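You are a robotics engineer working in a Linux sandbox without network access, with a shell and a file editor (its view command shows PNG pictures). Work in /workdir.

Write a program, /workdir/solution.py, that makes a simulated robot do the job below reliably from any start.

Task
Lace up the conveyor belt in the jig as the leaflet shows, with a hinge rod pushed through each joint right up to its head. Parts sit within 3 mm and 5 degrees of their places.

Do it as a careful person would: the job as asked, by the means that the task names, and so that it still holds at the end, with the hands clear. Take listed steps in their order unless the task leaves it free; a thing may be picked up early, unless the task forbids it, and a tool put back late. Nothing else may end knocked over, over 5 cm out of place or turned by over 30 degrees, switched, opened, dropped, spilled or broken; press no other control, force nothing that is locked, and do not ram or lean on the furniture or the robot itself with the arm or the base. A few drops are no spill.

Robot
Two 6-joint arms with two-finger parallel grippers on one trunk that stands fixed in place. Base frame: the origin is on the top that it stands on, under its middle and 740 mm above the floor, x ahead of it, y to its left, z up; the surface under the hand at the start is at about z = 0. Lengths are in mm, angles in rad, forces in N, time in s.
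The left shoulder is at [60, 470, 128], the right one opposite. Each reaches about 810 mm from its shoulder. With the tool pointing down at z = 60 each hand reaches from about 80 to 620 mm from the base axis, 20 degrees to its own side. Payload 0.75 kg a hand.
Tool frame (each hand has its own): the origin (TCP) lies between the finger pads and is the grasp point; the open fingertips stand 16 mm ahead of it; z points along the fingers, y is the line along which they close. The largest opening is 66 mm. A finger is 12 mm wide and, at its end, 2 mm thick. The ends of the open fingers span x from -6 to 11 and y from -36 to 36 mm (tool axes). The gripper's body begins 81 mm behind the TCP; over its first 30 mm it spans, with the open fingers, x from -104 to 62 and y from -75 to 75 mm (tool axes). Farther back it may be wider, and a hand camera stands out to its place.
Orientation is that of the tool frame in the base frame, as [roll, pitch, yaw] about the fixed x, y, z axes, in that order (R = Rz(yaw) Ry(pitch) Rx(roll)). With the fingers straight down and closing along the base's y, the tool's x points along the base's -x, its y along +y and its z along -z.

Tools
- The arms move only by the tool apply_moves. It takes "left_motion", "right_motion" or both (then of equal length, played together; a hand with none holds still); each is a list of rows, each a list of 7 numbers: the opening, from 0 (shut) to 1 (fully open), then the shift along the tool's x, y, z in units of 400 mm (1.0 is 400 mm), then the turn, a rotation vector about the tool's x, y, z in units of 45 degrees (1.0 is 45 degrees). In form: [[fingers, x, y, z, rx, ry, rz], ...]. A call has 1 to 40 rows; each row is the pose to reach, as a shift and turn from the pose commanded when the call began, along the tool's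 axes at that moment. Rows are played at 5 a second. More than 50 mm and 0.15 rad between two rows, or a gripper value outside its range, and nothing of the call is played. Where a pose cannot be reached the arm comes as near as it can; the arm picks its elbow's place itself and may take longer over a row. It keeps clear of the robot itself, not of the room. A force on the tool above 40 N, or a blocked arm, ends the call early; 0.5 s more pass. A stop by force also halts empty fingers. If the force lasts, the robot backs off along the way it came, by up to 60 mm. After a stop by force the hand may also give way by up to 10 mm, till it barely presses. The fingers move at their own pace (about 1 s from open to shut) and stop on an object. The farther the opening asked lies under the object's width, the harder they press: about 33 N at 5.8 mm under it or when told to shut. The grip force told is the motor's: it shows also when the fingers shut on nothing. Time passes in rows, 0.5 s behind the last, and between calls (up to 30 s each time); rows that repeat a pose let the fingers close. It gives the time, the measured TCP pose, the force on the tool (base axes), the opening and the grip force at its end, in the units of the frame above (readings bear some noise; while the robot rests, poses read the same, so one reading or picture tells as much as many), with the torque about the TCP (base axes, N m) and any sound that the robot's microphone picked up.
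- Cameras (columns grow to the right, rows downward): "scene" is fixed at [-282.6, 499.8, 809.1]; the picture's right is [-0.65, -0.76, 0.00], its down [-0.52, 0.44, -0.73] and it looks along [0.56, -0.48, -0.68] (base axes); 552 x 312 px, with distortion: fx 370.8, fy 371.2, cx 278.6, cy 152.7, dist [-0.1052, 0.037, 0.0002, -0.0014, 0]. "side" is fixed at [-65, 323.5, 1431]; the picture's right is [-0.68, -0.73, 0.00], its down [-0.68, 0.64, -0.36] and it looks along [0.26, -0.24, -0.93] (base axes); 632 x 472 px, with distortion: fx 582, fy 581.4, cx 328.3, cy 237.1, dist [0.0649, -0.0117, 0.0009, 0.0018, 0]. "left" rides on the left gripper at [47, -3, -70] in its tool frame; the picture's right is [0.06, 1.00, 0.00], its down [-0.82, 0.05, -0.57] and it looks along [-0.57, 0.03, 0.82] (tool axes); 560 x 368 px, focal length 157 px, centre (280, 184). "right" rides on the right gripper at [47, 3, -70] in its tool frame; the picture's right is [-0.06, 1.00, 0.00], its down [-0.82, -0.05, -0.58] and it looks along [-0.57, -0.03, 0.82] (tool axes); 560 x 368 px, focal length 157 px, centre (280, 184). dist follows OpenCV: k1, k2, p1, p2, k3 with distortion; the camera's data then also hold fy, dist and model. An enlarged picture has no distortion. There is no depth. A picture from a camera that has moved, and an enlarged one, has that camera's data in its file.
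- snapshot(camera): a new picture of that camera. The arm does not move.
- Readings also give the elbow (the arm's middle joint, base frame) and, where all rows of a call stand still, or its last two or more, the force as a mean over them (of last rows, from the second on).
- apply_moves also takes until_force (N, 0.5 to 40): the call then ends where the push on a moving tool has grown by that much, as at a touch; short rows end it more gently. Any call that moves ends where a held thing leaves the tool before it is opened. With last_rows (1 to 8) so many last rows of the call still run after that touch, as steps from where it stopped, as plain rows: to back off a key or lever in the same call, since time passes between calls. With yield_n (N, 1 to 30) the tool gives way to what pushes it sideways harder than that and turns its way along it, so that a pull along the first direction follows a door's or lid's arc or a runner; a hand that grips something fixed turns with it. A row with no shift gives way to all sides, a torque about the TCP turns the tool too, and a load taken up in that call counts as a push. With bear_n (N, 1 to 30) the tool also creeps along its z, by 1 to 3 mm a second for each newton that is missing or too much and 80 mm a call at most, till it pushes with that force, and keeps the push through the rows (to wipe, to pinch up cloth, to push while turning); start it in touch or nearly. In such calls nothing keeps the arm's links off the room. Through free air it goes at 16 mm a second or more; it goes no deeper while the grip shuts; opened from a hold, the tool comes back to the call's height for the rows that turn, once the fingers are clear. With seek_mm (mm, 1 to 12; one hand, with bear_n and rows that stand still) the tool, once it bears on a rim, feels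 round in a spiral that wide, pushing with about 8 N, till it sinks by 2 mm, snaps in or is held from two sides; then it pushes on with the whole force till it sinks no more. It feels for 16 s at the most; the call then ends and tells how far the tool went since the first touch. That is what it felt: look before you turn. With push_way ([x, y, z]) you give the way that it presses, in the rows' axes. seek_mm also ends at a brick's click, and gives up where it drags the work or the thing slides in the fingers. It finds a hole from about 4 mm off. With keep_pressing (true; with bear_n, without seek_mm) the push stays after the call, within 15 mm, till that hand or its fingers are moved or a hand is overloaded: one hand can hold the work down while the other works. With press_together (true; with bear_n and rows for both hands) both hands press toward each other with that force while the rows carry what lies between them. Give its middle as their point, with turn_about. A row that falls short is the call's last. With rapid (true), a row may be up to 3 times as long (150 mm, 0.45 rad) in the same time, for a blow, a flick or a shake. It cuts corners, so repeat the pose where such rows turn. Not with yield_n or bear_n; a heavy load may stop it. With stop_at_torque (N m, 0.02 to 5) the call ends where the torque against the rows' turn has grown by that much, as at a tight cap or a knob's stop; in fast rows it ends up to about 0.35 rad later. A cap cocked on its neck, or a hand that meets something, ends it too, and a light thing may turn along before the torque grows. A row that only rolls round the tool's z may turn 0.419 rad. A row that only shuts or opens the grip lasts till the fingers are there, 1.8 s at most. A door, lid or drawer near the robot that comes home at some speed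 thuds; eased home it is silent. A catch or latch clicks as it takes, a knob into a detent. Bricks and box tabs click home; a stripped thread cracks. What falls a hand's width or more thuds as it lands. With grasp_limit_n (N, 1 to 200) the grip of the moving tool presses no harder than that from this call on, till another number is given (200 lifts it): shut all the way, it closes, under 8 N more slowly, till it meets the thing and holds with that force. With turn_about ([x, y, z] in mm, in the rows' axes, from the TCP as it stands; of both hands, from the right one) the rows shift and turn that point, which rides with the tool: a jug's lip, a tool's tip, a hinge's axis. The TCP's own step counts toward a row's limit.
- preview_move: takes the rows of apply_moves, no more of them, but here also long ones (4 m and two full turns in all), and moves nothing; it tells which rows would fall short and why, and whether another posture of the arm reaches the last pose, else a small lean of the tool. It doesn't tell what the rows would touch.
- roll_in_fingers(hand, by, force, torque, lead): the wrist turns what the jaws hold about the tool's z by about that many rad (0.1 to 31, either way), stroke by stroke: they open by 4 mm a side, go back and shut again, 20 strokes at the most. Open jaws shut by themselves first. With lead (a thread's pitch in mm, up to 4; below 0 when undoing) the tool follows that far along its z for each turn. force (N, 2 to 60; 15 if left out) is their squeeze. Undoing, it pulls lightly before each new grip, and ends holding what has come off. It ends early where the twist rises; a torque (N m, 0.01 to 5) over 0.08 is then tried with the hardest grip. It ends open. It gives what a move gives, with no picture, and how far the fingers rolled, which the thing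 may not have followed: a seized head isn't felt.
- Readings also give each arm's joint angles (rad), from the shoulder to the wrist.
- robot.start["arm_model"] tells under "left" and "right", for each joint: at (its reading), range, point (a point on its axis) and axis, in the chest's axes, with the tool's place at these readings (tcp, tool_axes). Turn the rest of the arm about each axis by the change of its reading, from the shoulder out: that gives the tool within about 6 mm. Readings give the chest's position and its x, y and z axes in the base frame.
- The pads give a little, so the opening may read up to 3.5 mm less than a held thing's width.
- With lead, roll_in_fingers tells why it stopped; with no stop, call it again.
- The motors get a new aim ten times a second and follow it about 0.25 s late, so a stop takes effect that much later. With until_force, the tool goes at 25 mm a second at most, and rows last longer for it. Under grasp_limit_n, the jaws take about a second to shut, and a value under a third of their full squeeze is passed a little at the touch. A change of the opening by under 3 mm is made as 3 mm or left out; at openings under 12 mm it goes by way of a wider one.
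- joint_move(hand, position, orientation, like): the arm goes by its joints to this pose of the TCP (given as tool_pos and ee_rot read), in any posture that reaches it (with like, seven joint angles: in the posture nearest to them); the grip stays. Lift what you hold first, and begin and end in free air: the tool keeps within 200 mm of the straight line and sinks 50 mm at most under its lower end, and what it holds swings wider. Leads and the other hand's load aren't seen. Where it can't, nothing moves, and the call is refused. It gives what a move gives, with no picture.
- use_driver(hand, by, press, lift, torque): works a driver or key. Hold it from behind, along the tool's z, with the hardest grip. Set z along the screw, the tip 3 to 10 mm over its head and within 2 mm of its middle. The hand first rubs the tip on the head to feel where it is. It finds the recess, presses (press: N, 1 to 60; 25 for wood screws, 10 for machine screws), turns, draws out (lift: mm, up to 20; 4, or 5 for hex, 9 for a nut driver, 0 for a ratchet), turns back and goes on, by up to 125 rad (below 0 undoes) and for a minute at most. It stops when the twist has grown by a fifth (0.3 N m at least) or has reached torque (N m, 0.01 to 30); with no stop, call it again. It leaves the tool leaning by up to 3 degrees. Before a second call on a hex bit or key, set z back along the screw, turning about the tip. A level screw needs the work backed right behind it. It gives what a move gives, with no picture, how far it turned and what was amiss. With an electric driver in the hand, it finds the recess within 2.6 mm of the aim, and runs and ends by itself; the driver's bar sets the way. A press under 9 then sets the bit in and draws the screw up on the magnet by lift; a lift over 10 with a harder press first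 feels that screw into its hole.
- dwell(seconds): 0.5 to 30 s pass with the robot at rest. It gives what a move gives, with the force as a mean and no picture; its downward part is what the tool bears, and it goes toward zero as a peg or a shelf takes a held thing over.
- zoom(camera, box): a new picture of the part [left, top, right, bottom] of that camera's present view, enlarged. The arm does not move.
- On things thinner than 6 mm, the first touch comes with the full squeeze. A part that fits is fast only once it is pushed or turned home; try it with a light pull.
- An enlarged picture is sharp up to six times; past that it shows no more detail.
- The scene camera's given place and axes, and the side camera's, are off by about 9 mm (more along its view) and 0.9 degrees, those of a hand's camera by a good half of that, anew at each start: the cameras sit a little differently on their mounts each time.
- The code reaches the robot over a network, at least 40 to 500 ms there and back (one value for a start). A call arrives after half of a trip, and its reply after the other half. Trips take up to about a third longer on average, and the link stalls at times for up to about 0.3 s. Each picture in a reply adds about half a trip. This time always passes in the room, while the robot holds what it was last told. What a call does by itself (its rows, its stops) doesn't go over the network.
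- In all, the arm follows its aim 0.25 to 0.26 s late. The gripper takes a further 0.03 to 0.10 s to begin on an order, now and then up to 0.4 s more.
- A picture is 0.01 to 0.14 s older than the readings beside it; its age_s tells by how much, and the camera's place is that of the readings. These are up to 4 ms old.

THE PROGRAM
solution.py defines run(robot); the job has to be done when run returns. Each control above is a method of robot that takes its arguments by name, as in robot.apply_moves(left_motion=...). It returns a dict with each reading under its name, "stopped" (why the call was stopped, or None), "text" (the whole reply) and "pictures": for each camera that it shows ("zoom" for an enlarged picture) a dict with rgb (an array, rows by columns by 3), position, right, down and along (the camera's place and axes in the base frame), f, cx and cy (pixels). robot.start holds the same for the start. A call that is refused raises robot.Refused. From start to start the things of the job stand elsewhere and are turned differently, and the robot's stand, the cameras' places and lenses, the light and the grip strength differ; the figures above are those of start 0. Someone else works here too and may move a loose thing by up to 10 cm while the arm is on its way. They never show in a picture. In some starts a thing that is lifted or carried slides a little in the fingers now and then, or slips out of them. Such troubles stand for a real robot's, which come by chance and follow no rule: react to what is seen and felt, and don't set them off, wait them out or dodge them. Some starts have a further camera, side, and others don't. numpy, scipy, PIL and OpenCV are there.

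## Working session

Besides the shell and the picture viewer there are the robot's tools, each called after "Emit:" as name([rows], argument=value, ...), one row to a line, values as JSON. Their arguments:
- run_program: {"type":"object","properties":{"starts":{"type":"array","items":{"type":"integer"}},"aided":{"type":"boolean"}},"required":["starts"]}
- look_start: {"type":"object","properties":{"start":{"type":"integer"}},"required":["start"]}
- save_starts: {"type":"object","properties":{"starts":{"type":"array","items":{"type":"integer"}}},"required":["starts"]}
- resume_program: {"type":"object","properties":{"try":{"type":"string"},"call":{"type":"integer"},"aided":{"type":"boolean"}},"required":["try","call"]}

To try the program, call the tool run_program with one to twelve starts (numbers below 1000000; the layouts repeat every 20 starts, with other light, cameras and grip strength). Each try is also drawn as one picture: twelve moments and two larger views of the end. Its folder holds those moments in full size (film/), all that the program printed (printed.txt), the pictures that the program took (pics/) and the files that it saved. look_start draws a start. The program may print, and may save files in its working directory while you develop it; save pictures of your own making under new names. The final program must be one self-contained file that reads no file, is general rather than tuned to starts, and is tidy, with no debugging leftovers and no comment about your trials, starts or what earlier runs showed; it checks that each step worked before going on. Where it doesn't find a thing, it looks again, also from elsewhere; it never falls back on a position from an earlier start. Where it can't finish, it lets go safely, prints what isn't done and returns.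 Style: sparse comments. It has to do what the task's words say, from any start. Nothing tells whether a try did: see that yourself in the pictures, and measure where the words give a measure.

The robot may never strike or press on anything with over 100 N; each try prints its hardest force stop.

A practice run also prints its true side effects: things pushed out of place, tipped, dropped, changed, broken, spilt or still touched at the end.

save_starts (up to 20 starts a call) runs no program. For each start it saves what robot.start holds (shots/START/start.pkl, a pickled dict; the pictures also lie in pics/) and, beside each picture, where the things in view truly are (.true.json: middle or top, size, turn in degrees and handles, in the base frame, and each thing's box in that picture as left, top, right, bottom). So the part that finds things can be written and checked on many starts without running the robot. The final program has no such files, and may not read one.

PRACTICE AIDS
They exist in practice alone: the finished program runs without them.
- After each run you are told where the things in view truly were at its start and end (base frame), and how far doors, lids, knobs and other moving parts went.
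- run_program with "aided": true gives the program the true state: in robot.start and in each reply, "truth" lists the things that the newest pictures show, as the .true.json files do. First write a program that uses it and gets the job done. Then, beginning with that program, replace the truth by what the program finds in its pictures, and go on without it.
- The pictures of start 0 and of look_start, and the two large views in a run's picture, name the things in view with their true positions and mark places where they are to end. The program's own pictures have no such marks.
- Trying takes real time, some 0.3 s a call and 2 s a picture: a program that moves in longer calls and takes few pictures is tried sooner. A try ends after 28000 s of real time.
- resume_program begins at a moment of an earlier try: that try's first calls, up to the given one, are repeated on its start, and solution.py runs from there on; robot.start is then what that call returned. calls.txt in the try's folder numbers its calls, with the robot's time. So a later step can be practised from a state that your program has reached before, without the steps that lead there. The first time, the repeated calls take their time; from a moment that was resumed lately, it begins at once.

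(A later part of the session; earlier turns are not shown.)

Emit:
run_program(starts=[198,199,200,201,202,203,204,205,207,214,227,234])

```text
start 198: the program ran to its end; ended at 700 s after 366 calls; force stops 0; side effects: none; picture: runs/063_start198/film.png
truly, at the start (base frame, mm): flight module middle [243.0, 332.0, 26.0], turned 154.0 degrees; hinge rod middle [187.0, -353.0, 25.0], turned 14.0 degrees; flat belt module middle [139.0, 96.0, 8.0], turned -135.0 degrees; hinge rod middle [222.0, -344.0, 25.0], turned -166.0 degrees; flat belt module middle [276.0, 156.0, 8.0], turned -90.0 degrees; hinge rod middle [256.0, -335.0, 25.0], turned -166.0 degrees; flight module middle [455.0, 302.0, 26.0], turned 15.0 degrees; hinge rod middle [290.0, -327.0, 25.0], turned -166.0 degrees; flat belt module middle [367.0, 157.0, 8.0], turned 73.0 degrees; hinge rod middle [324.0, -319.0, 25.0], turned -166.0 degrees; rod rack middle [255.0, -336.0, 13.0], turned -76.0 degrees
truly, at the end (base frame, mm): flight module middle [367.0, -44.0, 54.0], turned -91.0 degrees; hinge rod middle [233.0, -47.0, 35.0], turned -1.0 degrees; flat belt module middle [329.0, -44.0, 36.0], turned -91.0 degrees; hinge rod middle [271.0, -48.0, 35.0], turned 179.0 degrees; flat belt module middle [291.0, -44.0, 36.0], turned -91.0 degrees; hinge rod middle [310.0, -47.0, 35.0], turned 179.0 degrees; flight module middle [253.0, -44.0, 54.0], turned 89.0 degrees; hinge rod middle [348.0, -47.0, 35.0], turned 179.0 degrees; flat belt module middle [214.0, -44.0, 36.0], turned 89.0 degrees; hinge rod middle [386.0, -48.0, 36.0], turned 180.0 degrees; rod rack middle [254.0, -336.0, 13.0], turned -76.0 degrees; family tray lid middle [305.0, 745.0, 14.0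], turned 0.0 degrees
The belt is laced.

start 199: the program ran to its end; ended at 589 s after 354 calls; force stops 0; side effects: none; picture: runs/063_start199/film.png
truly, at the start (base frame, mm): flight module middle [224.0, 328.0, 26.0], turned 163.0 degrees; hinge rod middle [288.0, -353.0, 25.0], turned 38.0 degrees; flat belt module middle [126.0, 110.0, 8.0], turned 36.0 degrees; hinge rod middle [317.0, -330.0, 25.0], turned -142.0 degrees; flat belt module middle [263.0, 174.0, 8.0], turned -89.0 degrees; hinge rod middle [344.0, -309.0, 25.0], turned -142.0 degrees; flight module middle [557.0, 218.0, 26.0], turned 7.0 degrees; hinge rod middle [372.0, -287.0, 25.0], turned -142.0 degrees; flat belt module middle [379.0, 143.0, 8.0], turned -107.0 degrees; hinge rod middle [400.0, -266.0, 25.0], turned -142.0 degrees; leaflet middle [583.0, -71.0, 133.0], turned -94.0 degrees; rod rack middle [344.0, -310.0, 13.0], turned -52.0 degrees
truly, at the end (base frame, mm): flight module middle [368.0, -44.0, 54.0], turned 90.0 degrees; hinge rod middle [273.0, -47.0, 35.0], turned 0.0 degrees; flat belt module middle [330.0, -44.0, 36.0], turned 90.0 degrees; hinge rod middle [311.0, -47.0, 35.0], turned -180.0 degrees; flat belt module middle [292.0, -44.0, 36.0], turned -90.0 degrees; hinge rod middle [349.0, -47.0, 35.0], turned 180.0 degrees; flight module middle [255.0, -44.0, 54.0], turned 90.0 degrees; hinge rod middle [386.0, -48.0, 36.0], turned 180.0 degrees; flat belt module middle [217.0, -44.0, 36.0], turned -90.0 degrees; hinge rod middle [236.0, -47.0, 35.0], turned 180.0 degrees; rod rack middle [338.0, -313.0, 13.0], turned -53.0 degrees; family tray lid middle [305.0, 745.0, 14.0], turned 0.0 degrees
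The belt is laced.

start 200: the program ran to its end; ended at 708 s after 371 calls; force stops 0; side effects: none; picture: runs/063_start200/film.png
truly, at the start (base frame, mm): flight module middle [263.0, 316.0, 26.0], turned 25.0 degrees; hinge rod middle [349.0, -331.0, 25.0], turned -29.0 degrees; flat belt module middle [153.0, 104.0, 8.0], turned 46.0 degrees; hinge rod middle [381.0, -349.0, 25.0], turned 151.0 degrees; flat belt module middle [325.0, 160.0, 8.0], turned -77.0 degrees; hinge rod middle [412.0, -366.0, 25.0], turned 151.0 degrees; flight module middle [500.0, 170.0, 26.0], turned -92.0 degrees; hinge rod middle [442.0, -383.0, 25.0], turned 151.0 degrees; flat belt module middle [421.0, 208.0, 8.0], turned -93.0 degrees; hinge rod middle [473.0, -400.0, 25.0], turned 151.0 degrees; rod rack middle [411.0, -366.0, 13.0], turned -119.0 degrees; family tray lid middle [355.0, 745.0, 14.0], turned 0.0 degrees
truly, at the end (base frame, mm): flight module middle [417.0, -44.0, 54.0], turned -90.0 degrees; hinge rod middle [361.0, -47.0, 35.0], turned -1.0 degrees; flat belt module middle [379.0, -44.0, 36.0], turned 90.0 degrees; hinge rod middle [323.0, -47.0, 35.0], turned 180.0 degrees; flat belt module middle [342.0, -44.0, 36.0], turned -90.0 degrees; hinge rod middle [285.0, -48.0, 35.0], turned 180.0 degrees; flight module middle [304.0, -44.0, 54.0], turned -90.0 degrees; hinge rod middle [436.0, -48.0, 36.0], turned 180.0 degrees; flat belt module middle [267.0, -45.0, 36.0], turned -90.0 degrees; hinge rod middle [398.0, -48.0, 35.0], turned 180.0 degrees; rod rack middle [408.0, -366.0, 13.0], turned -120.0 degrees; family tray lid middle [355.0, 745.0, 14.0], turned 0.0 degrees
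The belt is laced.

start 201: the program ran to its end; ended at 556 s after 352 calls; force stops 0; side effects: none; picture: runs/063_start201/film.png
truly, at the start (base frame, mm): flight module middle [295.0, 432.0, 26.0], turned -147.0 degrees; hinge rod middle [256.0, -262.0, 25.0], turned -11.0 degrees; flat belt module middle [175.0, 269.0, 8.0], turned 101.0 degrees; hinge rod middle [292.0, -269.0, 25.0], turned 169.0 degrees; flat belt module middle [267.0, 202.0, 8.0], turned -97.0 degrees; hinge rod middle [326.0, -275.0, 25.0], turned 169.0 degrees; flight module middle [450.0, 296.0, 26.0], turned 87.0 degrees; hinge rod middle [361.0, -282.0, 25.0], turned 169.0 degrees; flat belt module middle [357.0, 231.0, 8.0], turned -90.0 degrees; hinge rod middle [395.0, -288.0, 25.0], turned 169.0 degrees; rod rack middle [326.0, -276.0, 13.0], turned -101.0 degrees; probe chart middle [584.0, -855.0, 133.0], turned -90.0 degrees; leaflet middle [568.0, -78.0, 133.0], turned -92.0 degrees
truly, at the end (base frame, mm): flight module middle [368.0, 6.0, 54.0], turned 90.0 degrees; hinge rod middle [273.0, 3.0, 35.0], turned 0.0 degrees; flat belt module middle [330.0, 6.0, 36.0], turned 90.0 degrees; hinge rod middle [235.0, 3.0, 35.0], turned 180.0 degrees; flat belt module middle [293.0, 6.0, 36.0], turned -90.0 degrees; hinge rod middle [311.0, 2.0, 35.0], turned 180.0 degrees; flight module middle [254.0, 6.0, 54.0], turned 90.0 degrees; hinge rod middle [349.0, 2.0, 35.0], turned -180.0 degrees; flat belt module middle [217.0, 6.0, 36.0], turned -90.0 degrees; hinge rod middle [386.0, 2.0, 36.0], turned -180.0 degrees; rod rack middle [325.0, -276.0, 13.0], turned -100.0 degrees
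The belt is laced.

start 202: the program ran to its end; ended at 717 s after 361 calls; force stops 0; side effects: none; picture: runs/063_start202/film.png
truly, at the start (base frame, mm): flight module middle [332.0, 437.0, 26.0], turned 32.0 degrees; hinge rod middle [264.0, -263.0, 25.0], turned -11.0 degrees; flat belt module middle [108.0, 170.0, 8.0], turned 134.0 degrees; hinge rod middle [299.0, -270.0, 25.0], turned 169.0 degrees; flat belt module middle [273.0, 232.0, 8.0], turned -76.0 degrees; hinge rod middle [334.0, -277.0, 25.0], turned 169.0 degrees; flight module middle [500.0, 220.0, 26.0], turned -92.0 degrees; hinge rod middle [368.0, -284.0, 25.0], turned 169.0 degrees; flat belt module middle [393.0, 234.0, 8.0], turned -65.0 degrees; hinge rod middle [402.0, -290.0, 25.0], turned 169.0 degrees; rod rack middle [333.0, -277.0, 13.0], turned -101.0 degrees
truly, at the end (base frame, mm): flight module middle [417.0, 6.0, 54.0], turned 90.0 degrees; hinge rod middle [284.0, 3.0, 35.0], turned -1.0 degrees; flat belt module middle [379.0, 6.0, 36.0], turned -90.0 degrees; hinge rod middle [322.0, 3.0, 35.0], turned 179.0 degrees; flat belt module middle [341.0, 6.0, 36.0], turned -91.0 degrees; hinge rod middle [361.0, 3.0, 35.0], turned 180.0 degrees; flight module middle [303.0, 6.0, 54.0], turned -91.0 degrees; hinge rod middle [398.0, 3.0, 35.0], turned 180.0 degrees; flat belt module middle [265.0, 6.0, 36.0], turned -91.0 degrees; hinge rod middle [436.0, 2.0, 36.0], turned -180.0 degrees; rod rack middle [326.0, -277.0, 13.0], turned -101.0 degrees
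Setback: the part is no longer where it was
The belt is laced.

start 203: the program ran to its end; ended at 660 s after 365 calls; force stops 0; side effects: none; picture: runs/063_start203/film.png
truly, at the start (base frame, mm): flight module middle [350.0, 436.0, 26.0], turned -27.0 degrees; hinge rod middle [219.0, -227.0, 25.0], turned 11.0 degrees; flat belt module middle [176.0, -65.0, 8.0], turned 179.0 degrees; hinge rod middle [255.0, -219.0, 25.0], turned -169.0 degrees; flat belt module middle [319.0, 283.0, 8.0], turned -68.0 degrees; hinge rod middle [289.0, -213.0, 25.0], turned -169.0 degrees; flight module middle [508.0, 324.0, 26.0], turned -173.0 degrees; hinge rod middle [324.0, -206.0, 25.0], turned -169.0 degrees; flat belt module middle [41.0, 224.0, 8.0], turned -173.0 degrees; hinge rod middle [358.0, -199.0, 25.0], turned -169.0 degrees; rod rack middle [289.0, -213.0, 13.0], turned -79.0 degrees; probe chart middle [534.0, -805.0, 133.0], turned -90.0 degrees
truly, at the end (base frame, mm): flight module middle [317.0, 56.0, 54.0], turned 90.0 degrees; hinge rod middle [223.0, 52.0, 35.0], turned 0.0 degrees; flat belt module middle [166.0, 56.0, 36.0], turned 90.0 degrees; hinge rod middle [261.0, 53.0, 35.0], turned 180.0 degrees; flat belt module middle [242.0, 56.0, 36.0], turned -90.0 degrees; hinge rod middle [185.0, 53.0, 35.0], turned 180.0 degrees; flight module middle [204.0, 56.0, 54.0], turned -90.0 degrees; hinge rod middle [336.0, 52.0, 36.0], turned -180.0 degrees; flat belt module middle [279.0, 56.0, 36.0], turned 90.0 degrees; hinge rod middle [298.0, 53.0, 35.0], turned 180.0 degrees; rod rack middle [285.0, -215.0, 13.0], turned -79.0 degrees
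The belt is laced.

start 204: the program ran to its end; ended at 651 s after 381 calls; force stops 0; side effects: none; picture: runs/063_start204/film.png
truly, at the start (base frame, mm): flight module middle [294.0, 396.0, 26.0], turned 5.0 degrees; hinge rod middle [326.0, -268.0, 25.0], turned -9.0 degrees; flat belt module middle [91.0, 56.0, 8.0], turned -87.0 degrees; hinge rod middle [362.0, -273.0, 25.0], turned 171.0 degrees; flat belt module middle [424.0, -126.0, 8.0], turned -8.0 degrees; hinge rod middle [397.0, -278.0, 25.0], turned 171.0 degrees; flight module middle [556.0, 315.0, 26.0], turned 177.0 degrees; hinge rod middle [432.0, -283.0, 25.0], turned 171.0 degrees; flat belt module middle [285.0, 256.0, 8.0], turned 167.0 degrees; hinge rod middle [466.0, -288.0, 25.0], turned 171.0 degrees; rod rack middle [396.0, -279.0, 13.0], turned -99.0 degrees; leaflet middle [636.0, -58.0, 133.0], turned -93.0 degrees
truly, at the end (base frame, mm): flight module middle [417.0, 6.0, 54.0], turned 89.0 degrees; hinge rod middle [360.0, 3.0, 35.0], turned -1.0 degrees; flat belt module middle [342.0, 6.0, 36.0], turned 89.0 degrees; hinge rod middle [323.0, 3.0, 35.0], turned 179.0 degrees; flat belt module middle [267.0, 6.0, 36.0], turned -91.0 degrees; hinge rod middle [285.0, 3.0, 35.0], turned -1.0 degrees; flight module middle [304.0, 6.0, 54.0], turned -91.0 degrees; hinge rod middle [436.0, 2.0, 36.0], turned 180.0 degrees; flat belt module middle [379.0, 6.0, 36.0], turned -91.0 degrees; hinge rod middle [398.0, 3.0, 35.0], turned 179.0 degrees; rod rack middle [391.0, -279.0, 13.0], turned -99.0 degrees
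Setback: the part is no longer where it was
The belt is laced.

start 205: the program ran to its end; ended at 574 s after 358 calls; force stops 0; side effects: none; picture: runs/063_start205/film.png
truly, at the start (base frame, mm): flight module middle [379.0, 362.0, 26.0], turned 3.0 degrees; hinge rod middle [288.0, -431.0, 25.0], turned 20.0 degrees; flat belt module middle [208.0, 236.0, 8.0], turned -81.0 degrees; hinge rod middle [322.0, -418.0, 25.0], turned -160.0 degrees; flat belt module middle [127.0, 51.0, 8.0], turned 83.0 degrees; hinge rod middle [355.0, -406.0, 25.0], turned -160.0 degrees; flight module middle [444.0, 225.0, 26.0], turned -88.0 degrees; hinge rod middle [388.0, -394.0, 25.0], turned -160.0 degrees; flat belt module middle [343.0, 165.0, 8.0], turned -73.0 degrees; hinge rod middle [421.0, -382.0, 25.0], turned -160.0 degrees; rod rack middle [355.0, -407.0, 13.0], turned -70.0 degrees; probe chart middle [584.0, -855.0, 133.0], turned -90.0 degrees; family tray lid middle [305.0, 795.0, 14.0], turned 0.0 degrees
truly, at the end (base frame, mm): flight module middle [367.0, 6.0, 54.0], turned 90.0 degrees; hinge rod middle [311.0, 3.0, 35.0], turned 0.0 degrees; flat belt module middle [330.0, 6.0, 36.0], turned -90.0 degrees; hinge rod middle [273.0, 3.0, 35.0], turned 180.0 degrees; flat belt module middle [216.0, 6.0, 36.0], turned 89.0 degrees; hinge rod middle [235.0, 3.0, 35.0], turned 180.0 degrees; flight module middle [254.0, 6.0, 54.0], turned -90.0 degrees; hinge rod middle [386.0, 2.0, 36.0], turned -180.0 degrees; flat belt module middle [292.0, 6.0, 36.0], turned -90.0 degrees; hinge rod middle [348.0, 3.0, 35.0], turned 180.0 degrees; rod rack middle [354.0, -407.0, 13.0], turned -69.0 degrees
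The belt is laced.

start 207: the program ran to its end; ended at 593 s after 365 calls; force stops 0; side effects: none; picture: runs/063_start207/film.png
truly, at the start (base frame, mm): flight module middle [241.0, 410.0, 26.0], turned 130.0 degrees; hinge rod middle [197.0, -331.0, 25.0], turned -14.0 degrees; flat belt module middle [125.0, 100.0, 8.0], turned 29.0 degrees; hinge rod middle [232.0, -340.0, 25.0], turned 166.0 degrees; flat belt module middle [303.0, 224.0, 8.0], turned -73.0 degrees; hinge rod middle [266.0, -348.0, 25.0], turned 166.0 degrees; flight module middle [550.0, 275.0, 26.0], turned -115.0 degrees; hinge rod middle [300.0, -357.0, 25.0], turned 166.0 degrees; flat belt module middle [398.0, 175.0, 8.0], turned 90.0 degrees; hinge rod middle [334.0, -365.0, 25.0], turned 166.0 degrees; rod rack middle [265.0, -349.0, 13.0], turned -104.0 degrees; family tray lid middle [355.0, 795.0, 14.0], turned 0.0 degrees
truly, at the end (base frame, mm): flight module middle [417.0, 6.0, 54.0], turned -90.0 degrees; hinge rod middle [285.0, 3.0, 35.0], turned 0.0 degrees; flat belt module middle [342.0, 6.0, 36.0], turned 90.0 degrees; hinge rod middle [323.0, 3.0, 35.0], turned 180.0 degrees; flat belt module middle [380.0, 6.0, 36.0], turned -90.0 degrees; hinge rod middle [361.0, 3.0, 35.0], turned 180.0 degrees; flight module middle [304.0, 6.0, 54.0], turned -90.0 degrees; hinge rod middle [399.0, 3.0, 35.0], turned 180.0 degrees; flat belt module middle [266.0, 6.0, 36.0], turned 90.0 degrees; hinge rod middle [436.0, 2.0, 36.0], turned 180.0 degrees; rod rack middle [262.0, -348.0, 13.0], turned -104.0 degrees
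The belt is laced.

start 214: the program ran to its end; ended at 696 s after 372 calls; force stops 0; side effects: none; picture: runs/063_start214/film.png
truly, at the start (base frame, mm): flight module middle [241.0, 364.0, 26.0], turned 21.0 degrees; hinge rod middle [228.0, -395.0, 25.0], turned -31.0 degrees; flat belt module middle [135.0, 183.0, 8.0], turned -89.0 degrees; hinge rod middle [259.0, -413.0, 25.0], turned 149.0 degrees; flat belt module middle [220.0, 181.0, 8.0], turned -93.0 degrees; hinge rod middle [289.0, -431.0, 25.0], turned 149.0 degrees; flight module middle [498.0, 263.0, 26.0], turned 131.0 degrees; hinge rod middle [319.0, -449.0, 25.0], turned 149.0 degrees; flat belt module middle [319.0, 115.0, 8.0], turned -95.0 degrees; hinge rod middle [349.0, -467.0, 25.0], turned 149.0 degrees; rod rack middle [288.0, -431.0, 13.0], turned -121.0 degrees; family tray lid middle [305.0, 745.0, 14.0], turned 0.0 degrees
truly, at the end (base frame, mm): flight module middle [367.0, -44.0, 54.0], turned -90.0 degrees; hinge rod middle [235.0, -47.0, 35.0], turned -1.0 degrees; flat belt module middle [329.0, -44.0, 36.0], turned -91.0 degrees; hinge rod middle [272.0, -47.0, 35.0], turned 179.0 degrees; flat belt module middle [291.0, -44.0, 36.0], turned -91.0 degrees; hinge rod middle [309.0, -47.0, 35.0], turned 179.0 degrees; flight module middle [254.0, -44.0, 54.0], turned 89.0 degrees; hinge rod middle [348.0, -47.0, 35.0], turned 179.0 degrees; flat belt module middle [216.0, -45.0, 36.0], turned -91.0 degrees; hinge rod middle [386.0, -48.0, 36.0], turned -180.0 degrees; rod rack middle [284.0, -429.0, 13.0], turned -122.0 degrees; family tray lid middle [305.0, 745.0, 14.0], turned 0.0 degrees
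The belt is laced.

start 227: the program ran to its end; ended at 713 s after 412 calls; force stops 0; side effects: none; picture: runs/063_start227/film.png
truly, at the start (base frame, mm): flight module middle [241.0, 410.0, 26.0], turned 130.0 degrees; hinge rod middle [197.0, -331.0, 25.0], turned -14.0 degrees; flat belt module middle [125.0, 100.0, 8.0], turned 29.0 degrees; hinge rod middle [232.0, -340.0, 25.0], turned 166.0 degrees; flat belt module middle [303.0, 224.0, 8.0], turned -73.0 degrees; hinge rod middle [266.0, -348.0, 25.0], turned 166.0 degrees; flight module middle [550.0, 275.0, 26.0], turned -115.0 degrees; hinge rod middle [300.0, -357.0, 25.0], turned 166.0 degrees; flat belt module middle [398.0, 175.0, 8.0], turned 90.0 degrees; hinge rod middle [334.0, -365.0, 25.0], turned 166.0 degrees; rod rack middle [265.0, -349.0, 13.0], turned -104.0 degrees; family tray lid middle [355.0, 795.0, 14.0], turned 0.0 degrees
truly, at the end (base frame, mm): flight module middle [417.0, 6.0, 54.0], turned -90.0 degrees; hinge rod middle [285.0, 3.0, 35.0], turned -1.0 degrees; flat belt module middle [341.0, 6.0, 36.0], turned 89.0 degrees; hinge rod middle [323.0, 3.0, 35.0], turned 179.0 degrees; flat belt module middle [379.0, 6.0, 36.0], turned -91.0 degrees; hinge rod middle [360.0, 3.0, 35.0], turned 179.0 degrees; flight module middle [304.0, 6.0, 54.0], turned -91.0 degrees; hinge rod middle [398.0, 3.0, 35.0], turned 180.0 degrees; flat belt module middle [266.0, 6.0, 36.0], turned 89.0 degrees; hinge rod middle [436.0, 2.0, 36.0], turned 180.0 degrees; rod rack middle [261.0, -348.0, 13.0], turned -104.0 degrees
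Setback: the part is no longer where it was
Setback: the part slipped out of the hand
Setback: the right arm was stopped
The belt is laced.

start 234: the program ran to its end; ended at 631 s after 362 calls; force stops 0; side effects: none; picture: runs/063_start234/film.png
truly, at the start (base frame, mm): flight module middle [241.0, 364.0, 26.0], turned 21.0 degrees; hinge rod middle [228.0, -395.0, 25.0], turned -31.0 degrees; flat belt module middle [135.0, 183.0, 8.0], turned -89.0 degrees; hinge rod middle [259.0, -413.0, 25.0], turned 149.0 degrees; flat belt module middle [220.0, 181.0, 8.0], turned -93.0 degrees; hinge rod middle [289.0, -431.0, 25.0], turned 149.0 degrees; flight module middle [498.0, 263.0, 26.0], turned 131.0 degrees; hinge rod middle [319.0, -449.0, 25.0], turned 149.0 degrees; flat belt module middle [319.0, 115.0, 8.0], turned -95.0 degrees; hinge rod middle [349.0, -467.0, 25.0], turned 149.0 degrees; rod rack middle [288.0, -431.0, 13.0], turned -121.0 degrees
truly, at the end (base frame, mm): flight module middle [367.0, -44.0, 54.0], turned -90.0 degrees; hinge rod middle [234.0, -46.0, 35.0], turned -1.0 degrees; flat belt module middle [329.0, -44.0, 36.0], turned -91.0 degrees; hinge rod middle [272.0, -47.0, 35.0], turned 179.0 degrees; flat belt module middle [291.0, -44.0, 36.0], turned -91.0 degrees; hinge rod middle [310.0, -47.0, 35.0], turned 179.0 degrees; flight module middle [253.0, -44.0, 54.0], turned 89.0 degrees; hinge rod middle [348.0, -48.0, 35.0], turned 180.0 degrees; flat belt module middle [215.0, -44.0, 36.0], turned -91.0 degrees; hinge rod middle [386.0, -48.0, 36.0], turned 180.0 degrees; rod rack middle [286.0, -431.0, 13.0], turned -121.0 degrees; family tray lid middle [305.0, 745.0, 14.0],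 turned 0.0 degrees
The belt is laced.
```

```bash
cd /workdir; grep -v "^left_\|^right_\|^ri\|^$\|^r$" runs/042_start127/log.txt | grep -n "" | sed -n '415,470p' | cut -c1-170; echo; grep -n "SETBACK" runs/042_start127/log.txt | cut -c1-120 | head -14; diff <(sed -n '/def recover/,/def attempt/p' runs/042_start127/solution.py) <(sed -n '/def recover/,/def attempt/p' src/e_job.py); grep -n -B4 -A2 joint_move runs/063_start227/calls.txt | tail -n 22
```

```text
415:  [114] call 372 r rod:0.99/88/s0.6 flight4:0.97/31/s1.1 flat3:1.00/18/s0.2 flat5:0.93/57/s1.3 flat2:1.00/9/s0.8 end0:1.00/12/s0.5
416:way 0.98/87 0.80/75
417:STOP 373 stopped in row 7 (right hand): the force on the tool passed its limit at 43 N (the readings are from after the stop); the commanded pose is now the measured 
418:SETBACK advance (9,) the right arm was stopped 
419:rod [ 180. -408.   25.   -0.   -0.   76.] 0.54 cost 17
420:route [21.2]
421:  [115] call 377 r rod:0.86/61/s1.1 flat5:1.00/10/s0.8 flight4:0.98/12/s1.6 flight1:1.00/13/s0.8
422:way 0.85/59 0.77/55
423:  [116] call 379 r rod:0.80/71/s1.0 flight4:1.00/16/s1.2 flight1:0.92/10/s0.5
424:way 0.80/71 0.78/68
425:  [117] call 382 r rod:0.85/80/s1.9 flight4:0.85/16/s2.6
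426:way 0.86/81 0.72/66
427:pick err [-2.5 -0.6 -2.1] [ 179.8 -407.8   24.9    0.     0.1   76.4]
428:  [118] call 385 r rod:0.80/75/s1.1 flight4:0.80/16/s1.5
429:way 0.79/75 0.67/61
430:pick err [-0.7 -1.1  0.9] [ 179.9 -407.8   24.9    0.     0.1   76.4]
431:width 4.6
432:route [15.4]
433:  [119] call 389 r flight4:0.97/17/s0.6 flat3:0.89/15/s0.6 flat5:0.94/61/s1.2 end0:1.00/12/s0.9
434:joint 4 [-0.2 -0.1 -0.4]
435:hold 0.99 n 68 [-1.4  0.1  0.1 -0.  -3.2 -0.4] w 4.6
436:  [120] call 391 r
437:tip [-9.2 -2.7 32. ]
438:hold 0.98 n 67 [ 0.2 -0.  -0.3  0.  -0.2  0. ] w 4.6
439:  [121] call 393 r
440:mouth 1.07 -0.25 0.25
441:bore [-31.3   1.2   3.5]
442:hold 1.00 n 68 [-0. -0.  0.  0.  0. -0.] w 4.6
443:  [122] call 397 r
444:mouth 1.08 -0.25 -0.25
445:aimed [-7.5  0.2  0.3]
446:first [ 7.8  0.3 -0.1] [-3.3, -4.7, 1.3]
447:  [123] call 401 r
448:mouth 0.77 -6.75 -4.75
449:stripe 0.278
450:REAIM
451:hold 0.99 n 68 [-0.2  0.   0.1 -0.  -0.1 -0. ] w 4.6
452:  [124] call 404 r
453:mouth 1.00 0.5 0.0
454:bore [-30.3   0.1   6.7]
455:hold 0.99 n 66 [-0. -0.  0. -0.  0.  0.] w 4.6
456:  [125] call 408 r
457:mouth 1.07 -0.25 0.5
458:aimed [-9.4  0.9 -0.5]
459:first [ 7.4 -0.6  0.6] [-4.7, -5.3, 0.3]
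460:  [126] call 412 r
461:mouth 0.81 -7.75 -5.25
462:stripe 0.299
463:REAIM
464:hold 0.98 n 67 [ 0.  -0.   0.1  0.   0.   0. ] w 4.6
465:  [127] call 415 r
466:mouth 1.00 0.0 -0.75
467:bore [-30.1  -0.6   6.6]
468:hold 0.99 n 66 [-0.1  0.  -0.  -0.   0.  -0. ] w 4.6
469:  [128] call 419 r
470:mouth 1.03 0.0 0.25

125:SETBACK advance (4,) the part slipped out of the hand 
247:SETBACK advance (7,) the part slipped out of the hand 
353:SETBACK advance (9,) the part slipped out of the hand 
385:SETBACK advance (9,) the right arm was stopped 
408:SETBACK advance (9,) the right arm was stopped 
431:SETBACK advance (9,) the right arm was stopped 
454:SETBACK advance (9,) the right arm was stopped 
526:SETBACK advance (9,) the rod's tip did not find the bore 
585:SETBACK advance (9,) the rod's tip did not find the bore 
644:SETBACK advance (9,) the rod's tip did not find the bore 
657:SETBACK advance (9,) the right arm was stopped 
670:SETBACK advance (9,) the right arm was stopped 
683:SETBACK advance (9,) the right arm was stopped 
696:SETBACK advance (9,) the right arm was stopped 
1:1 0.8 s joint_move
2:2 1.6 s joint_move
3-3 1.7 s zoom
4-4 2.2 s zoom
--
199-199 354.9 s apply_moves
200-200 355.0 s snapshot
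201-201 357.7 s apply_moves
202-202 359.5 s apply_moves
203:203 360.3 s joint_move
204-204 361.3 s apply_moves
205-205 363.1 s apply_moves
--
349-349 608.0 s apply_moves
350-350 608.1 s snapshot
351-351 609.5 s apply_moves
352-352 611.4 s apply_moves
353:353 612.2 s joint_move
354-354 614.2 s apply_moves
355-355 614.3 s snapshot
```

```bash
cd /workdir && sed -n 430,795p solution.py
```

```text
def ridges(white, cell):
    brush = cv2.getStructuringElement(cv2.MORPH_ELLIPSE, (int(7.5 / cell) * 2 + 1,) * 2)
    return np.clip(cv2.morphologyEx(np.log(cv2.blur(white, (3, 3)) + 10), cv2.MORPH_TOPHAT, brush) / 0.15, 0, 1)


def resting(kind, roll, pitch=0.0):
    """The pose of a module that is rolled about its length and touches the ground."""
    T = turn(0, pitch) @ turn(1, roll) @ shift(z=-THICK / 2)
    return shift(z=-apply(T, np.vstack(SHAPES[kind]))[:, 2].min()) @ T


class Thing:
    def __init__(self, kind, block=None, fallen=False):
        self.kind, self.block, self.fallen, self.base = kind, block, fallen, np.eye(4)
        self.slot, self.fin, self.seen, self.pinned, self.approaches = None, 0.0, None, False, []
        self.colour, self.middle = ("white", [ROD_LENGTH / 2, 0, 0]) if kind == "rod" else ("blue", [0, 0, THICK / 2])

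    @property
    def parts(self):
        return SHAPES[self.kind]

    @property
    def hull(self):
        """A flat module is given room for a fin until it has been seen to have none."""
        return HULLS["flight" if self.kind == "flat" and self.slot is None and self.fin > -10 else self.kind]


class Map:
    """A Kalman filter over the things' poses and the errors of the arms' joint readings."""

    def __init__(self):
        self.x, self.P = np.zeros(0), np.zeros((0, 0))
        self.things, self.jig, self.falls = [], None, {"blue": [], "white": []}

    def block(self, variances):
        n = len(self.x)
        self.x, self.P = np.r_[self.x, np.zeros(len(variances))], np.pad(self.P, (0, len(variances)))
        self.P[n:, n:] = np.diag(variances)
        return np.arange(n, len(self.x))

    def put(self, thing, T, S, beside=None):
        """Sets a thing's pose; beside another thing, it shares that one's error."""
        b = thing.block
        thing.base, self.x[b], self.P[b], self.P[:, b] = T, 0, 0, 0
        if beside:
            A = inv(self.pose(beside)) @ T
            J = np.transpose([twist(inv(A) @ step(e) @ A) for e in 1e-5 * np.eye(6)]) / 1e-5
            self.P[b] = J @ self.P[beside.block]
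            self.P[:, b] = self.P[:, beside.block] @ J.T
        self.loosen(thing, S)

    def loosen(self, thing, S):
        self.P[np.ix_(thing.block, thing.block)] += S

    def drift(self, block, travel):
        keep = np.exp(-0.02 - travel / 1.5)
        self.x[block] *= keep
        self.P[block] *= keep
        self.P[:, block] *= keep
        self.P[block, block] += JOINT_DRIFT ** 2 * (1 - keep ** 2)

    def pose(self, thing):
        return thing.base @ step(self.x[thing.block])

    def middle(self, thing):
        return apply(self.pose(thing), thing.middle)

    def camera(self, view):
        return view.arm.tool(view.q) @ view.arm.mount

    def relative(self, view, thing):
        return inv(self.camera(view)) @ self.pose(thing)

    def floor_at(self, p):
        x, y, _ = apply(inv(self.pose(self.jig)), p) if self.jig else (np.inf, 0, 0)
        return PLATE_Z if -237 < x < 55 and -82 < y < 88 else 0.0

    def on_jig(self, thing):
        return any(p[2] > PLATE_Z - 4 and self.floor_at(p) for p in apply(self.pose(thing), thing.hull[0][::3]))

    def near_fall(self, colour, p):
        return any(norm(p[:2] - place[:2]) < 200 for place in self.falls[colour])

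    # ------------------------------------------------------------ room

    def terrain(self, skip=None):
        """Boxes that stand on the table and cover what lies on it, each with the base frame in its own."""
        boxes = []
        for thing in self.things:
            if thing is not skip:
                T = self.pose(thing)
                level = inv(flat(T[0, 3], T[1, 3], 0, yaw_of(T) if thing.kind == "rod" else heading_of(T)))
                for points in (apply(level @ T, part) for part in thing.hull):
                    boxes.append((level, np.r_[points.min(0)[:2], -30], points.max(0)))
        if self.jig:
            J = inv(self.pose(self.jig))
            boxes += [(J, [-237, 76.5, -60], [55, 89, 15]), (J, [0, -72, -60], [55, 72, 23])]
            if skip is None or apply(self.pose(skip), skip.hull[0])[:, 2].min() < PLATE_Z - 4:
                boxes.append((J, [-237, -82, -60], [55, 89, 1]))
        return boxes

    def backdrop_gap(self, points):
        """Room before the leaflet and the wall. Their places are only known roughly, so it counts for less."""
        if not self.jig:
            return np.inf
        points = apply(inv(self.pose(self.jig)), points)
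        leaflet = box_gap(apply(inv(shift(55, 0, -PLATE_Z) @ turn(1, 0.47)), points), [0, -350, 0], [200, 195, 300])
        return 8 + 0.3 * min(leaflet, 250 - points[:, 0].max())

    def gap(self, points, terrain):
        return min(self.backdrop_gap(points), body_gap(points) + 8,
                   *(box_gap(apply(frame, points), low, high) for frame, low, high in terrain))

    @staticmethod
    def rise(points, terrain, floor):
        """How far points have to be lifted to pass over everything."""
        lifts = [0.0, floor - points[:, 2].min()]
        for frame, low, high in terrain:
            local = apply(frame, points)
            over = np.all((local > np.subtract(low, 16)) & (local < np.add(high, 16)), axis=1)
            lifts.append(high[2] + 13 - local[over, 2].min(initial=np.inf))
        return max(lifts)

    # ------------------------------------------------------------ measuring

    def linearise(self, view, thing):
        M, H = self.relative(view, thing), np.zeros((6, len(self.x)))
        back = inv(M)
        for i in np.r_[view.arm.offset, thing.block]:
            self.x[i] += 1e-5
            H[:, i] = twist(back @ self.relative(view, thing)) / 1e-5
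            self.x[i] -= 1e-5
        H[:, view.arm.wander] = H[:, view.arm.offset]
        return M, H

    def blocked(self, view, thing, T):
        """What may hide the outline of a thing at T, or has its colour."""
        mask, eye = view.hidden.copy(), inv(self.camera(view))
        for other in self.things:
            if other is not thing and other.kind != "rod":
                parts = [FIN] * (other.kind == "flight") if thing.fallen and thing.kind == "rod" else other.parts
                view.paint(eye @ self.pose(other), parts, mask)
            if other.pinned:
                view.paint(eye @ self.pose(other) @ BORE, [barrel((-HEAD - 1, 5.5), (0, 5.5))], mask)
        if thing.kind == "end":
            view.paint(eye @ T, [CLAMP] + FENCE, mask)
        elif self.jig and not (thing.fallen and apply(T, thing.hull[0])[:, 2].max() > PLATE_Z + 3):
            view.paint(eye @ self.pose(self.jig), [CLAMP] + FENCE + PLATE * bool(T[2, 3] < PLATE_Z - 3), mask)
        return cv2.dilate(mask, np.ones((3, 3)))

    def measure(self, view, thing, start=None):
        M, H = self.linearise(view, thing)
        view.floor = spread(0.1 + 0.001 * norm(M[:3, 3]), 0.003)
        S = H @ self.P @ H.T + view.floor
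        blocked = self.blocked(view, thing, self.pose(thing))
        reach = np.clip(2.5 * np.sqrt(np.trace(S[:3, :3])) * view.f[0] / norm(M[:3, 3]) / np.sqrt(view.scale), 5, 10)
        reaches = (5, 4, 3, 2) if start is not None else (reach, reach, 4, 3, 2)
        return Fit(view, lambda M: view.outline(M, thing.parts, blocked), thing.colour, M, S, start, reaches)

    def fuse(self, view, thing, fit):
        soften = inv(np.eye(6) + fit.A @ view.floor)
        A, g, x0 = soften @ fit.A, soften @ fit.g, self.x.copy()
        for _ in range(3):
            M, H = self.linearise(view, thing)
            gain = self.P @ H.T @ inv(np.eye(6) + A @ H @ self.P @ H.T)
            self.x = x0 + gain @ (g - A @ (twist(inv(fit.M) @ M) + H @ (x0 - self.x)))
        self.P -= gain @ A @ H @ self.P
        self.P = (self.P + self.P.T) / 2
        thing.seen = view
        self.tell_kind(view, thing, fit.M)

    def sight_bore(self, view, module):
        """Takes the mouth of a module's bore as a measurement across the line of sight."""
        M = self.relative(view, module)
        found = view.mouth(M @ BORE)
        if found is None:
            return False
        M = M @ BORE @ shift(0, *found) @ inv(BORE)
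        across = np.linalg.svd([inv(M)[:3, 3] - BORE[:3, 3]])[2][1:]
        J = np.c_[across, np.cross(BORE[:3, 3], across)] / 0.3
        view.floor = spread(0.1, 0.001)
        self.fuse(view, module, SimpleNamespace(M=M, A=J.T @ J, g=np.zeros(6)))
        return True

    def tell_kind(self, view, thing, M):
        """Counts the pixels that speak for and against a fin on a loose module."""
        if thing.kind not in ("flat", "flight") or thing.slot is not None:
            return
        body = cv2.dilate(view.paint(M, SHAPES["flat"]), np.ones((4, 4))) | self.blocked(view, thing, self.pose(thing))
        fin = (cv2.erode(view.paint(M, [FIN]), np.ones((3, 3))) > 0) & (body == 0)
        votes = np.where(view.blue[fin] > BLUE, 1, -1 * (view.light[fin] > 40)).sum() / view.scale ** 2
        thing.fin = np.clip(thing.fin + votes, -60, 60)
        if abs(thing.fin) > 15:
            thing.kind = "flight" if thing.fin > 0 else "flat"

    def reverse(self, view, rod):
        """Turns a rod end for end in the map if its outline fits better so; clearly better, if a head shows."""
        M, blocked = self.relative(view, rod), self.blocked(view, rod, self.pose(rod))
        outline = partial(view.outline, parts=rod.parts, blocked=blocked)
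        same, other = (Fit(view, outline, "white", start, spread((3, 1, 0.3), 0.004)) for start in (M, M @ END_FOR_END))
        head = same.good[same.points[:, 0] <= HEAD]
        margin = -0.01 if head.sum() < 0.25 * len(head) else 0.05
        if other.share < same.share + margin or other.count < max(same.count, 25):
            return False
        self.put(rod, self.pose(rod) @ END_FOR_END, (FALLEN if rod.fallen else LYING)["white"])
        return True

    def exposed(self, view, thing, M=None):
        """The share of a thing's points that lie in the picture and not behind the fingers."""
        points = apply(self.relative(view, thing) if M is None else M, np.vstack(thing.parts))
        uv = view.pixels(points)
        u, v = uv[view.inside(uv) & (points[:, 2] > 5)].astype(int).T
        return np.sum(view.hidden[v, u] == 0) / len(points)

    def in_sight(self, view, thing):
        near = norm(self.relative(view, thing)[:3, 3]) < 520
        return near and self.exposed(view, thing) >= (0.25 if thing.slot is None else 0.1)

    def track(self, view, thing):
        fit = self.measure(view, thing)
        if fit.share and not (fit.share > 0.75 and fit.surprise < 5):
            start = self.match(view, thing, self.pose(thing), 22, np.radians([-6, -3, 0, 3, 6]))[1]
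            fit = self.measure(view, thing, inv(self.camera(view)) @ start)
        if fit.share > 0.62 and fit.count > 10 and fit.surprise < 6:
            self.fuse(view, thing, fit)
        elif fit.count > 25 and fit.surprise < 3 and abs(thing.fin) <= 15:
            self.tell_kind(view, thing, fit.M)

    # ------------------------------------------------------------ finding

    def match(self, view, thing, T, radius, turns):
        """Template search over places near T, in the picture as laid flat on the plane of the thing."""
        C, cell, middle = self.camera(view), 1.0 if thing.kind == "rod" else 2.5, apply(T, thing.middle)
        half, margin, z = int(100 / cell), int(radius / cell), middle[2]
        where = view.ground(inv(C), middle, half + margin, cell, z)
        if thing.kind == "rod":
            evidence = 2 * ridges(sample(view.white, where), cell) - 1
        else:
            evidence = np.clip((sample(view.blue, where) - BLUE) * 6, -1, 1)
        taken = view.hidden if thing.kind == "end" else self.blocked(view, thing, T)
        evidence *= sample(1 - taken.astype(np.float32), where, cv2.BORDER_CONSTANT)
        best = (-1.0, T)
        for angle in turns:
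            turned = shift(*middle) @ turn(2, angle) @ shift(*-middle) @ T
            shape = np.zeros((2 * half + 1, 2 * half + 1), np.float32)
            for part, value in [(p, 1) for p in thing.parts] + [(CLAMP, 0)] * (thing.kind == "end"):
                rays = apply(turned, part) - C[:3, 3]
                cast = C[:2, 3] + rays[:, :2] * (z - C[2, 3]) / np.minimum(rays[:, 2:], -1)
                corners = np.round(((cast - middle[:2]) / cell + half) * 16).astype(np.int32)
                cv2.fillConvexPoly(shape, cv2.convexHull(corners), value, shift=4)
            template = (1.5 * shape - 0.5 * cv2.dilate(shape, np.ones((7, 7)))) / max(shape.sum(), 1) ** 0.5
            _, score, _, (i, j) = cv2.minMaxLoc(cv2.matchTemplate(evidence, template, cv2.TM_CCORR))
            if score > best[0]:
                best = (score, shift((i - margin) * cell, (j - margin) * cell) @ turned)
        return best

    def adopt(self, view, kind, T, fallen=False):
        """Takes a thing at T into the map if the picture bears it out."""
        thing = Thing(kind, self.block(np.zeros(6)), fallen)
        self.put(thing, T, (FALLEN if fallen else LYING)[thing.colour])
        fit = self.measure(view, thing, self.relative(view, thing))
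        if (fit.share < (0.82 if kind == "rod" and not fallen else 0.75) or fit.count < (12 if kind == "end" else 20)
                or fit.surprise > 5 or self.exposed(view, thing, fit.M) < 0.6):
            self.x, self.P = self.x[:-6], self.P[:-6, :-6]
            return False
        self.fuse(view, thing, fit)
        self.things = [t for t in self.things if t.slot is not None or t.colour != thing.colour or t.seen is view
                       or norm(self.middle(t) - self.middle(thing)) > (18 if kind == "rod" else 40)]
        self.things.append(thing)
        if kind == "end":
            self.jig, thing.slot = thing, 0
        return True

    def fresh_patch(self, view, tried):
        """The nearest blue patch that nothing in the map explains: its pixels, place and area."""
        C, known, patches = self.camera(view), view.hidden | tried, []
        for thing in self.things:
            if thing.kind != "rod" and (thing.seen is view or thing.slot is not None):
                view.paint(self.relative(view, thing), thing.parts, known)
        fresh = (view.blue > BLUE) & (cv2.dilate(known, np.ones((7, 7))) == 0)
        count, labels, stats, centres = cv2.connectedComponentsWithStats(fresh.astype(np.uint8))
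        for k in range(1, count):
            ray = C[:3, :3] @ np.r_[(centres[k] - view.centre) / view.f, 1]
            depth = (10 - C[2, 3]) / min(ray[2], -1e-3)
            p = C[:3, 3] + depth * ray
            area = stats[k, cv2.CC_STAT_AREA] * (depth / view.f[0]) ** 2
            if area > 1000 and -ray[2] > 0.6 * norm(ray) and -100 < p[0] < 720 and abs(p[1]) < 600:
                patches.append((depth * norm(ray), k, p, area))
        if patches:
            _, k, p, area = min(patches)
            return labels == k, p, area

    def discover_modules(self, view):
        tried = view.blank()
        for _ in range(10):
            patch = self.fresh_patch(view, tried)
            if patch is None:
                return
            pixels, p, area = patch
            options = []
            for kind in ("flat", "flight") + ("end",) * (self.jig is None):
                turns = np.radians(np.arange(-40, 41, 5) if kind == "end" else np.arange(0, 180, 7.5))
                T = flat(p[0], p[1], PLATE_Z if kind == "end" else self.floor_at(p), 0)
                options.append((*self.match(view, Thing(kind), T, 50 if area < 12000 else 110, turns), kind))
            options.sort(key=lambda o: -o[0])
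            if self.near_fall("blue", p):
                found = self.adopt(view, *self.fallen_module(view, options[0][1]), fallen=True)
            else:
                found = any(self.adopt(view, kind, T) for _, T, kind in options[:2])
            if not found:
                tried[pixels] = 1

    def fallen_module(self, view, level):
        """The kind and pose of a module near a level guess, which may lean, stand on edge or lie on its back."""
        C, options, fits = self.camera(view), [], []
        turns = np.radians([a + b for a in (0, 180) for b in (-14, -7, 0, 7, 14)])
        for kind, roll, pitch in product(("flat", "flight"), np.radians(np.arange(0, 181, 30)), (0, 0.24, -0.24)):
            if kind == "flat" or roll < 2.2:
                thing = Thing(kind, fallen=True)
                options.append((*self.match(view, thing, level @ resting(kind, roll, pitch), 40, turns), thing))
        for _, T, thing in sorted(options, key=lambda o: -o[0])[:10]:
            blocked = self.blocked(view, thing, T)
            fit = Fit(view, lambda M: view.outline(M, thing.parts, blocked), "blue", inv(C) @ T, spread(12, 0.2),
                      reaches=(8, 6, 4, 3, 2))
            fits.append((fit.count * fit.share ** 3, thing.kind, C @ fit.M))
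        return max(fits, key=lambda f: f[0])[1:]

    def discover_rods(self, view):
        C, half, cell = self.camera(view), 170, 1.5
        middle = C[:3, 3] + 0.25 * (C[2, 3] - RACK_Z) * C[:3, 2]
        where = view.ground(inv(C), middle, half, cell, RACK_Z)
        known = view.hidden.copy()
        for thing in self.things:
            if thing.kind == "rod" and thing.seen is view:
                view.paint(self.relative(view, thing), thing.parts, known)
            elif thing.slot:
                view.paint(self.relative(view, thing), [VERGE], known)
        free = sample(1 - cv2.dilate(known, np.ones((5, 5))).astype(np.float32), where, cv2.BORDER_CONSTANT)
        evidence = ridges(sample(view.white, where), cell) * free
        score, angles = np.zeros_like(evidence), np.zeros_like(evidence)
        for angle in np.arange(0, 180, 2.0):
            warp = cv2.getRotationMatrix2D((half, half), angle, 1)
            level = cv2.warpAffine(evidence, warp, evidence.shape)
            line, longer = (cv2.blur(level, (n, 3), borderType=cv2.BORDER_CONSTANT) for n in (101, 131))
            line -= 0.6 * (131 * longer - 101 * line) / 30 + (np.roll(line, 6, 0) + np.roll(line, -6, 0)) / 2
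            line = cv2.warpAffine(line, warp, evidence.shape, flags=cv2.INTER_LINEAR | cv2.WARP_INVERSE_MAP)
            angles[line > score], score = angle, np.maximum(score, line)
        found = []
        while score.max() > 0.45 and len(found) < 8:
            at = np.array(cv2.minMaxLoc(score)[3])
            angle = np.radians(angles[at[1], at[0]])
            found.append(view.rod_along(inv(C) @ flat(*middle[:2] + (at - half) * cell, RACK_Z, angle)))
            ends = at + np.outer([80, -80], [np.cos(angle), np.sin(angle)])
            cv2.line(score, *map(tuple, ends.astype(int).tolist()), 0, 14)
        for ends in (ends for ends in found if ends is not None):
            C = self.camera(view)
            rays = ends @ C[:3, :3].T
            rays *= (RACK_Z - C[2, 3]) / rays[:, 2:]
            fallen = self.near_fall("white", C[:3, 3] + rays.mean(0))
            head, tip = C[:3, 3] + rays * (ROD_LENGTH / norm(rays[1] - rays[0]) if fallen else 1)
            T = flat(*(head + tip) / 2, np.arctan2(*(tip - head)[1::-1])) @ shift(-ROD_LENGTH / 2)
            if -15 < T[2, 3] < 70:
                self.adopt(view, "rod", T, fallen)


# ---------------------------------------------------------------- the arms
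```

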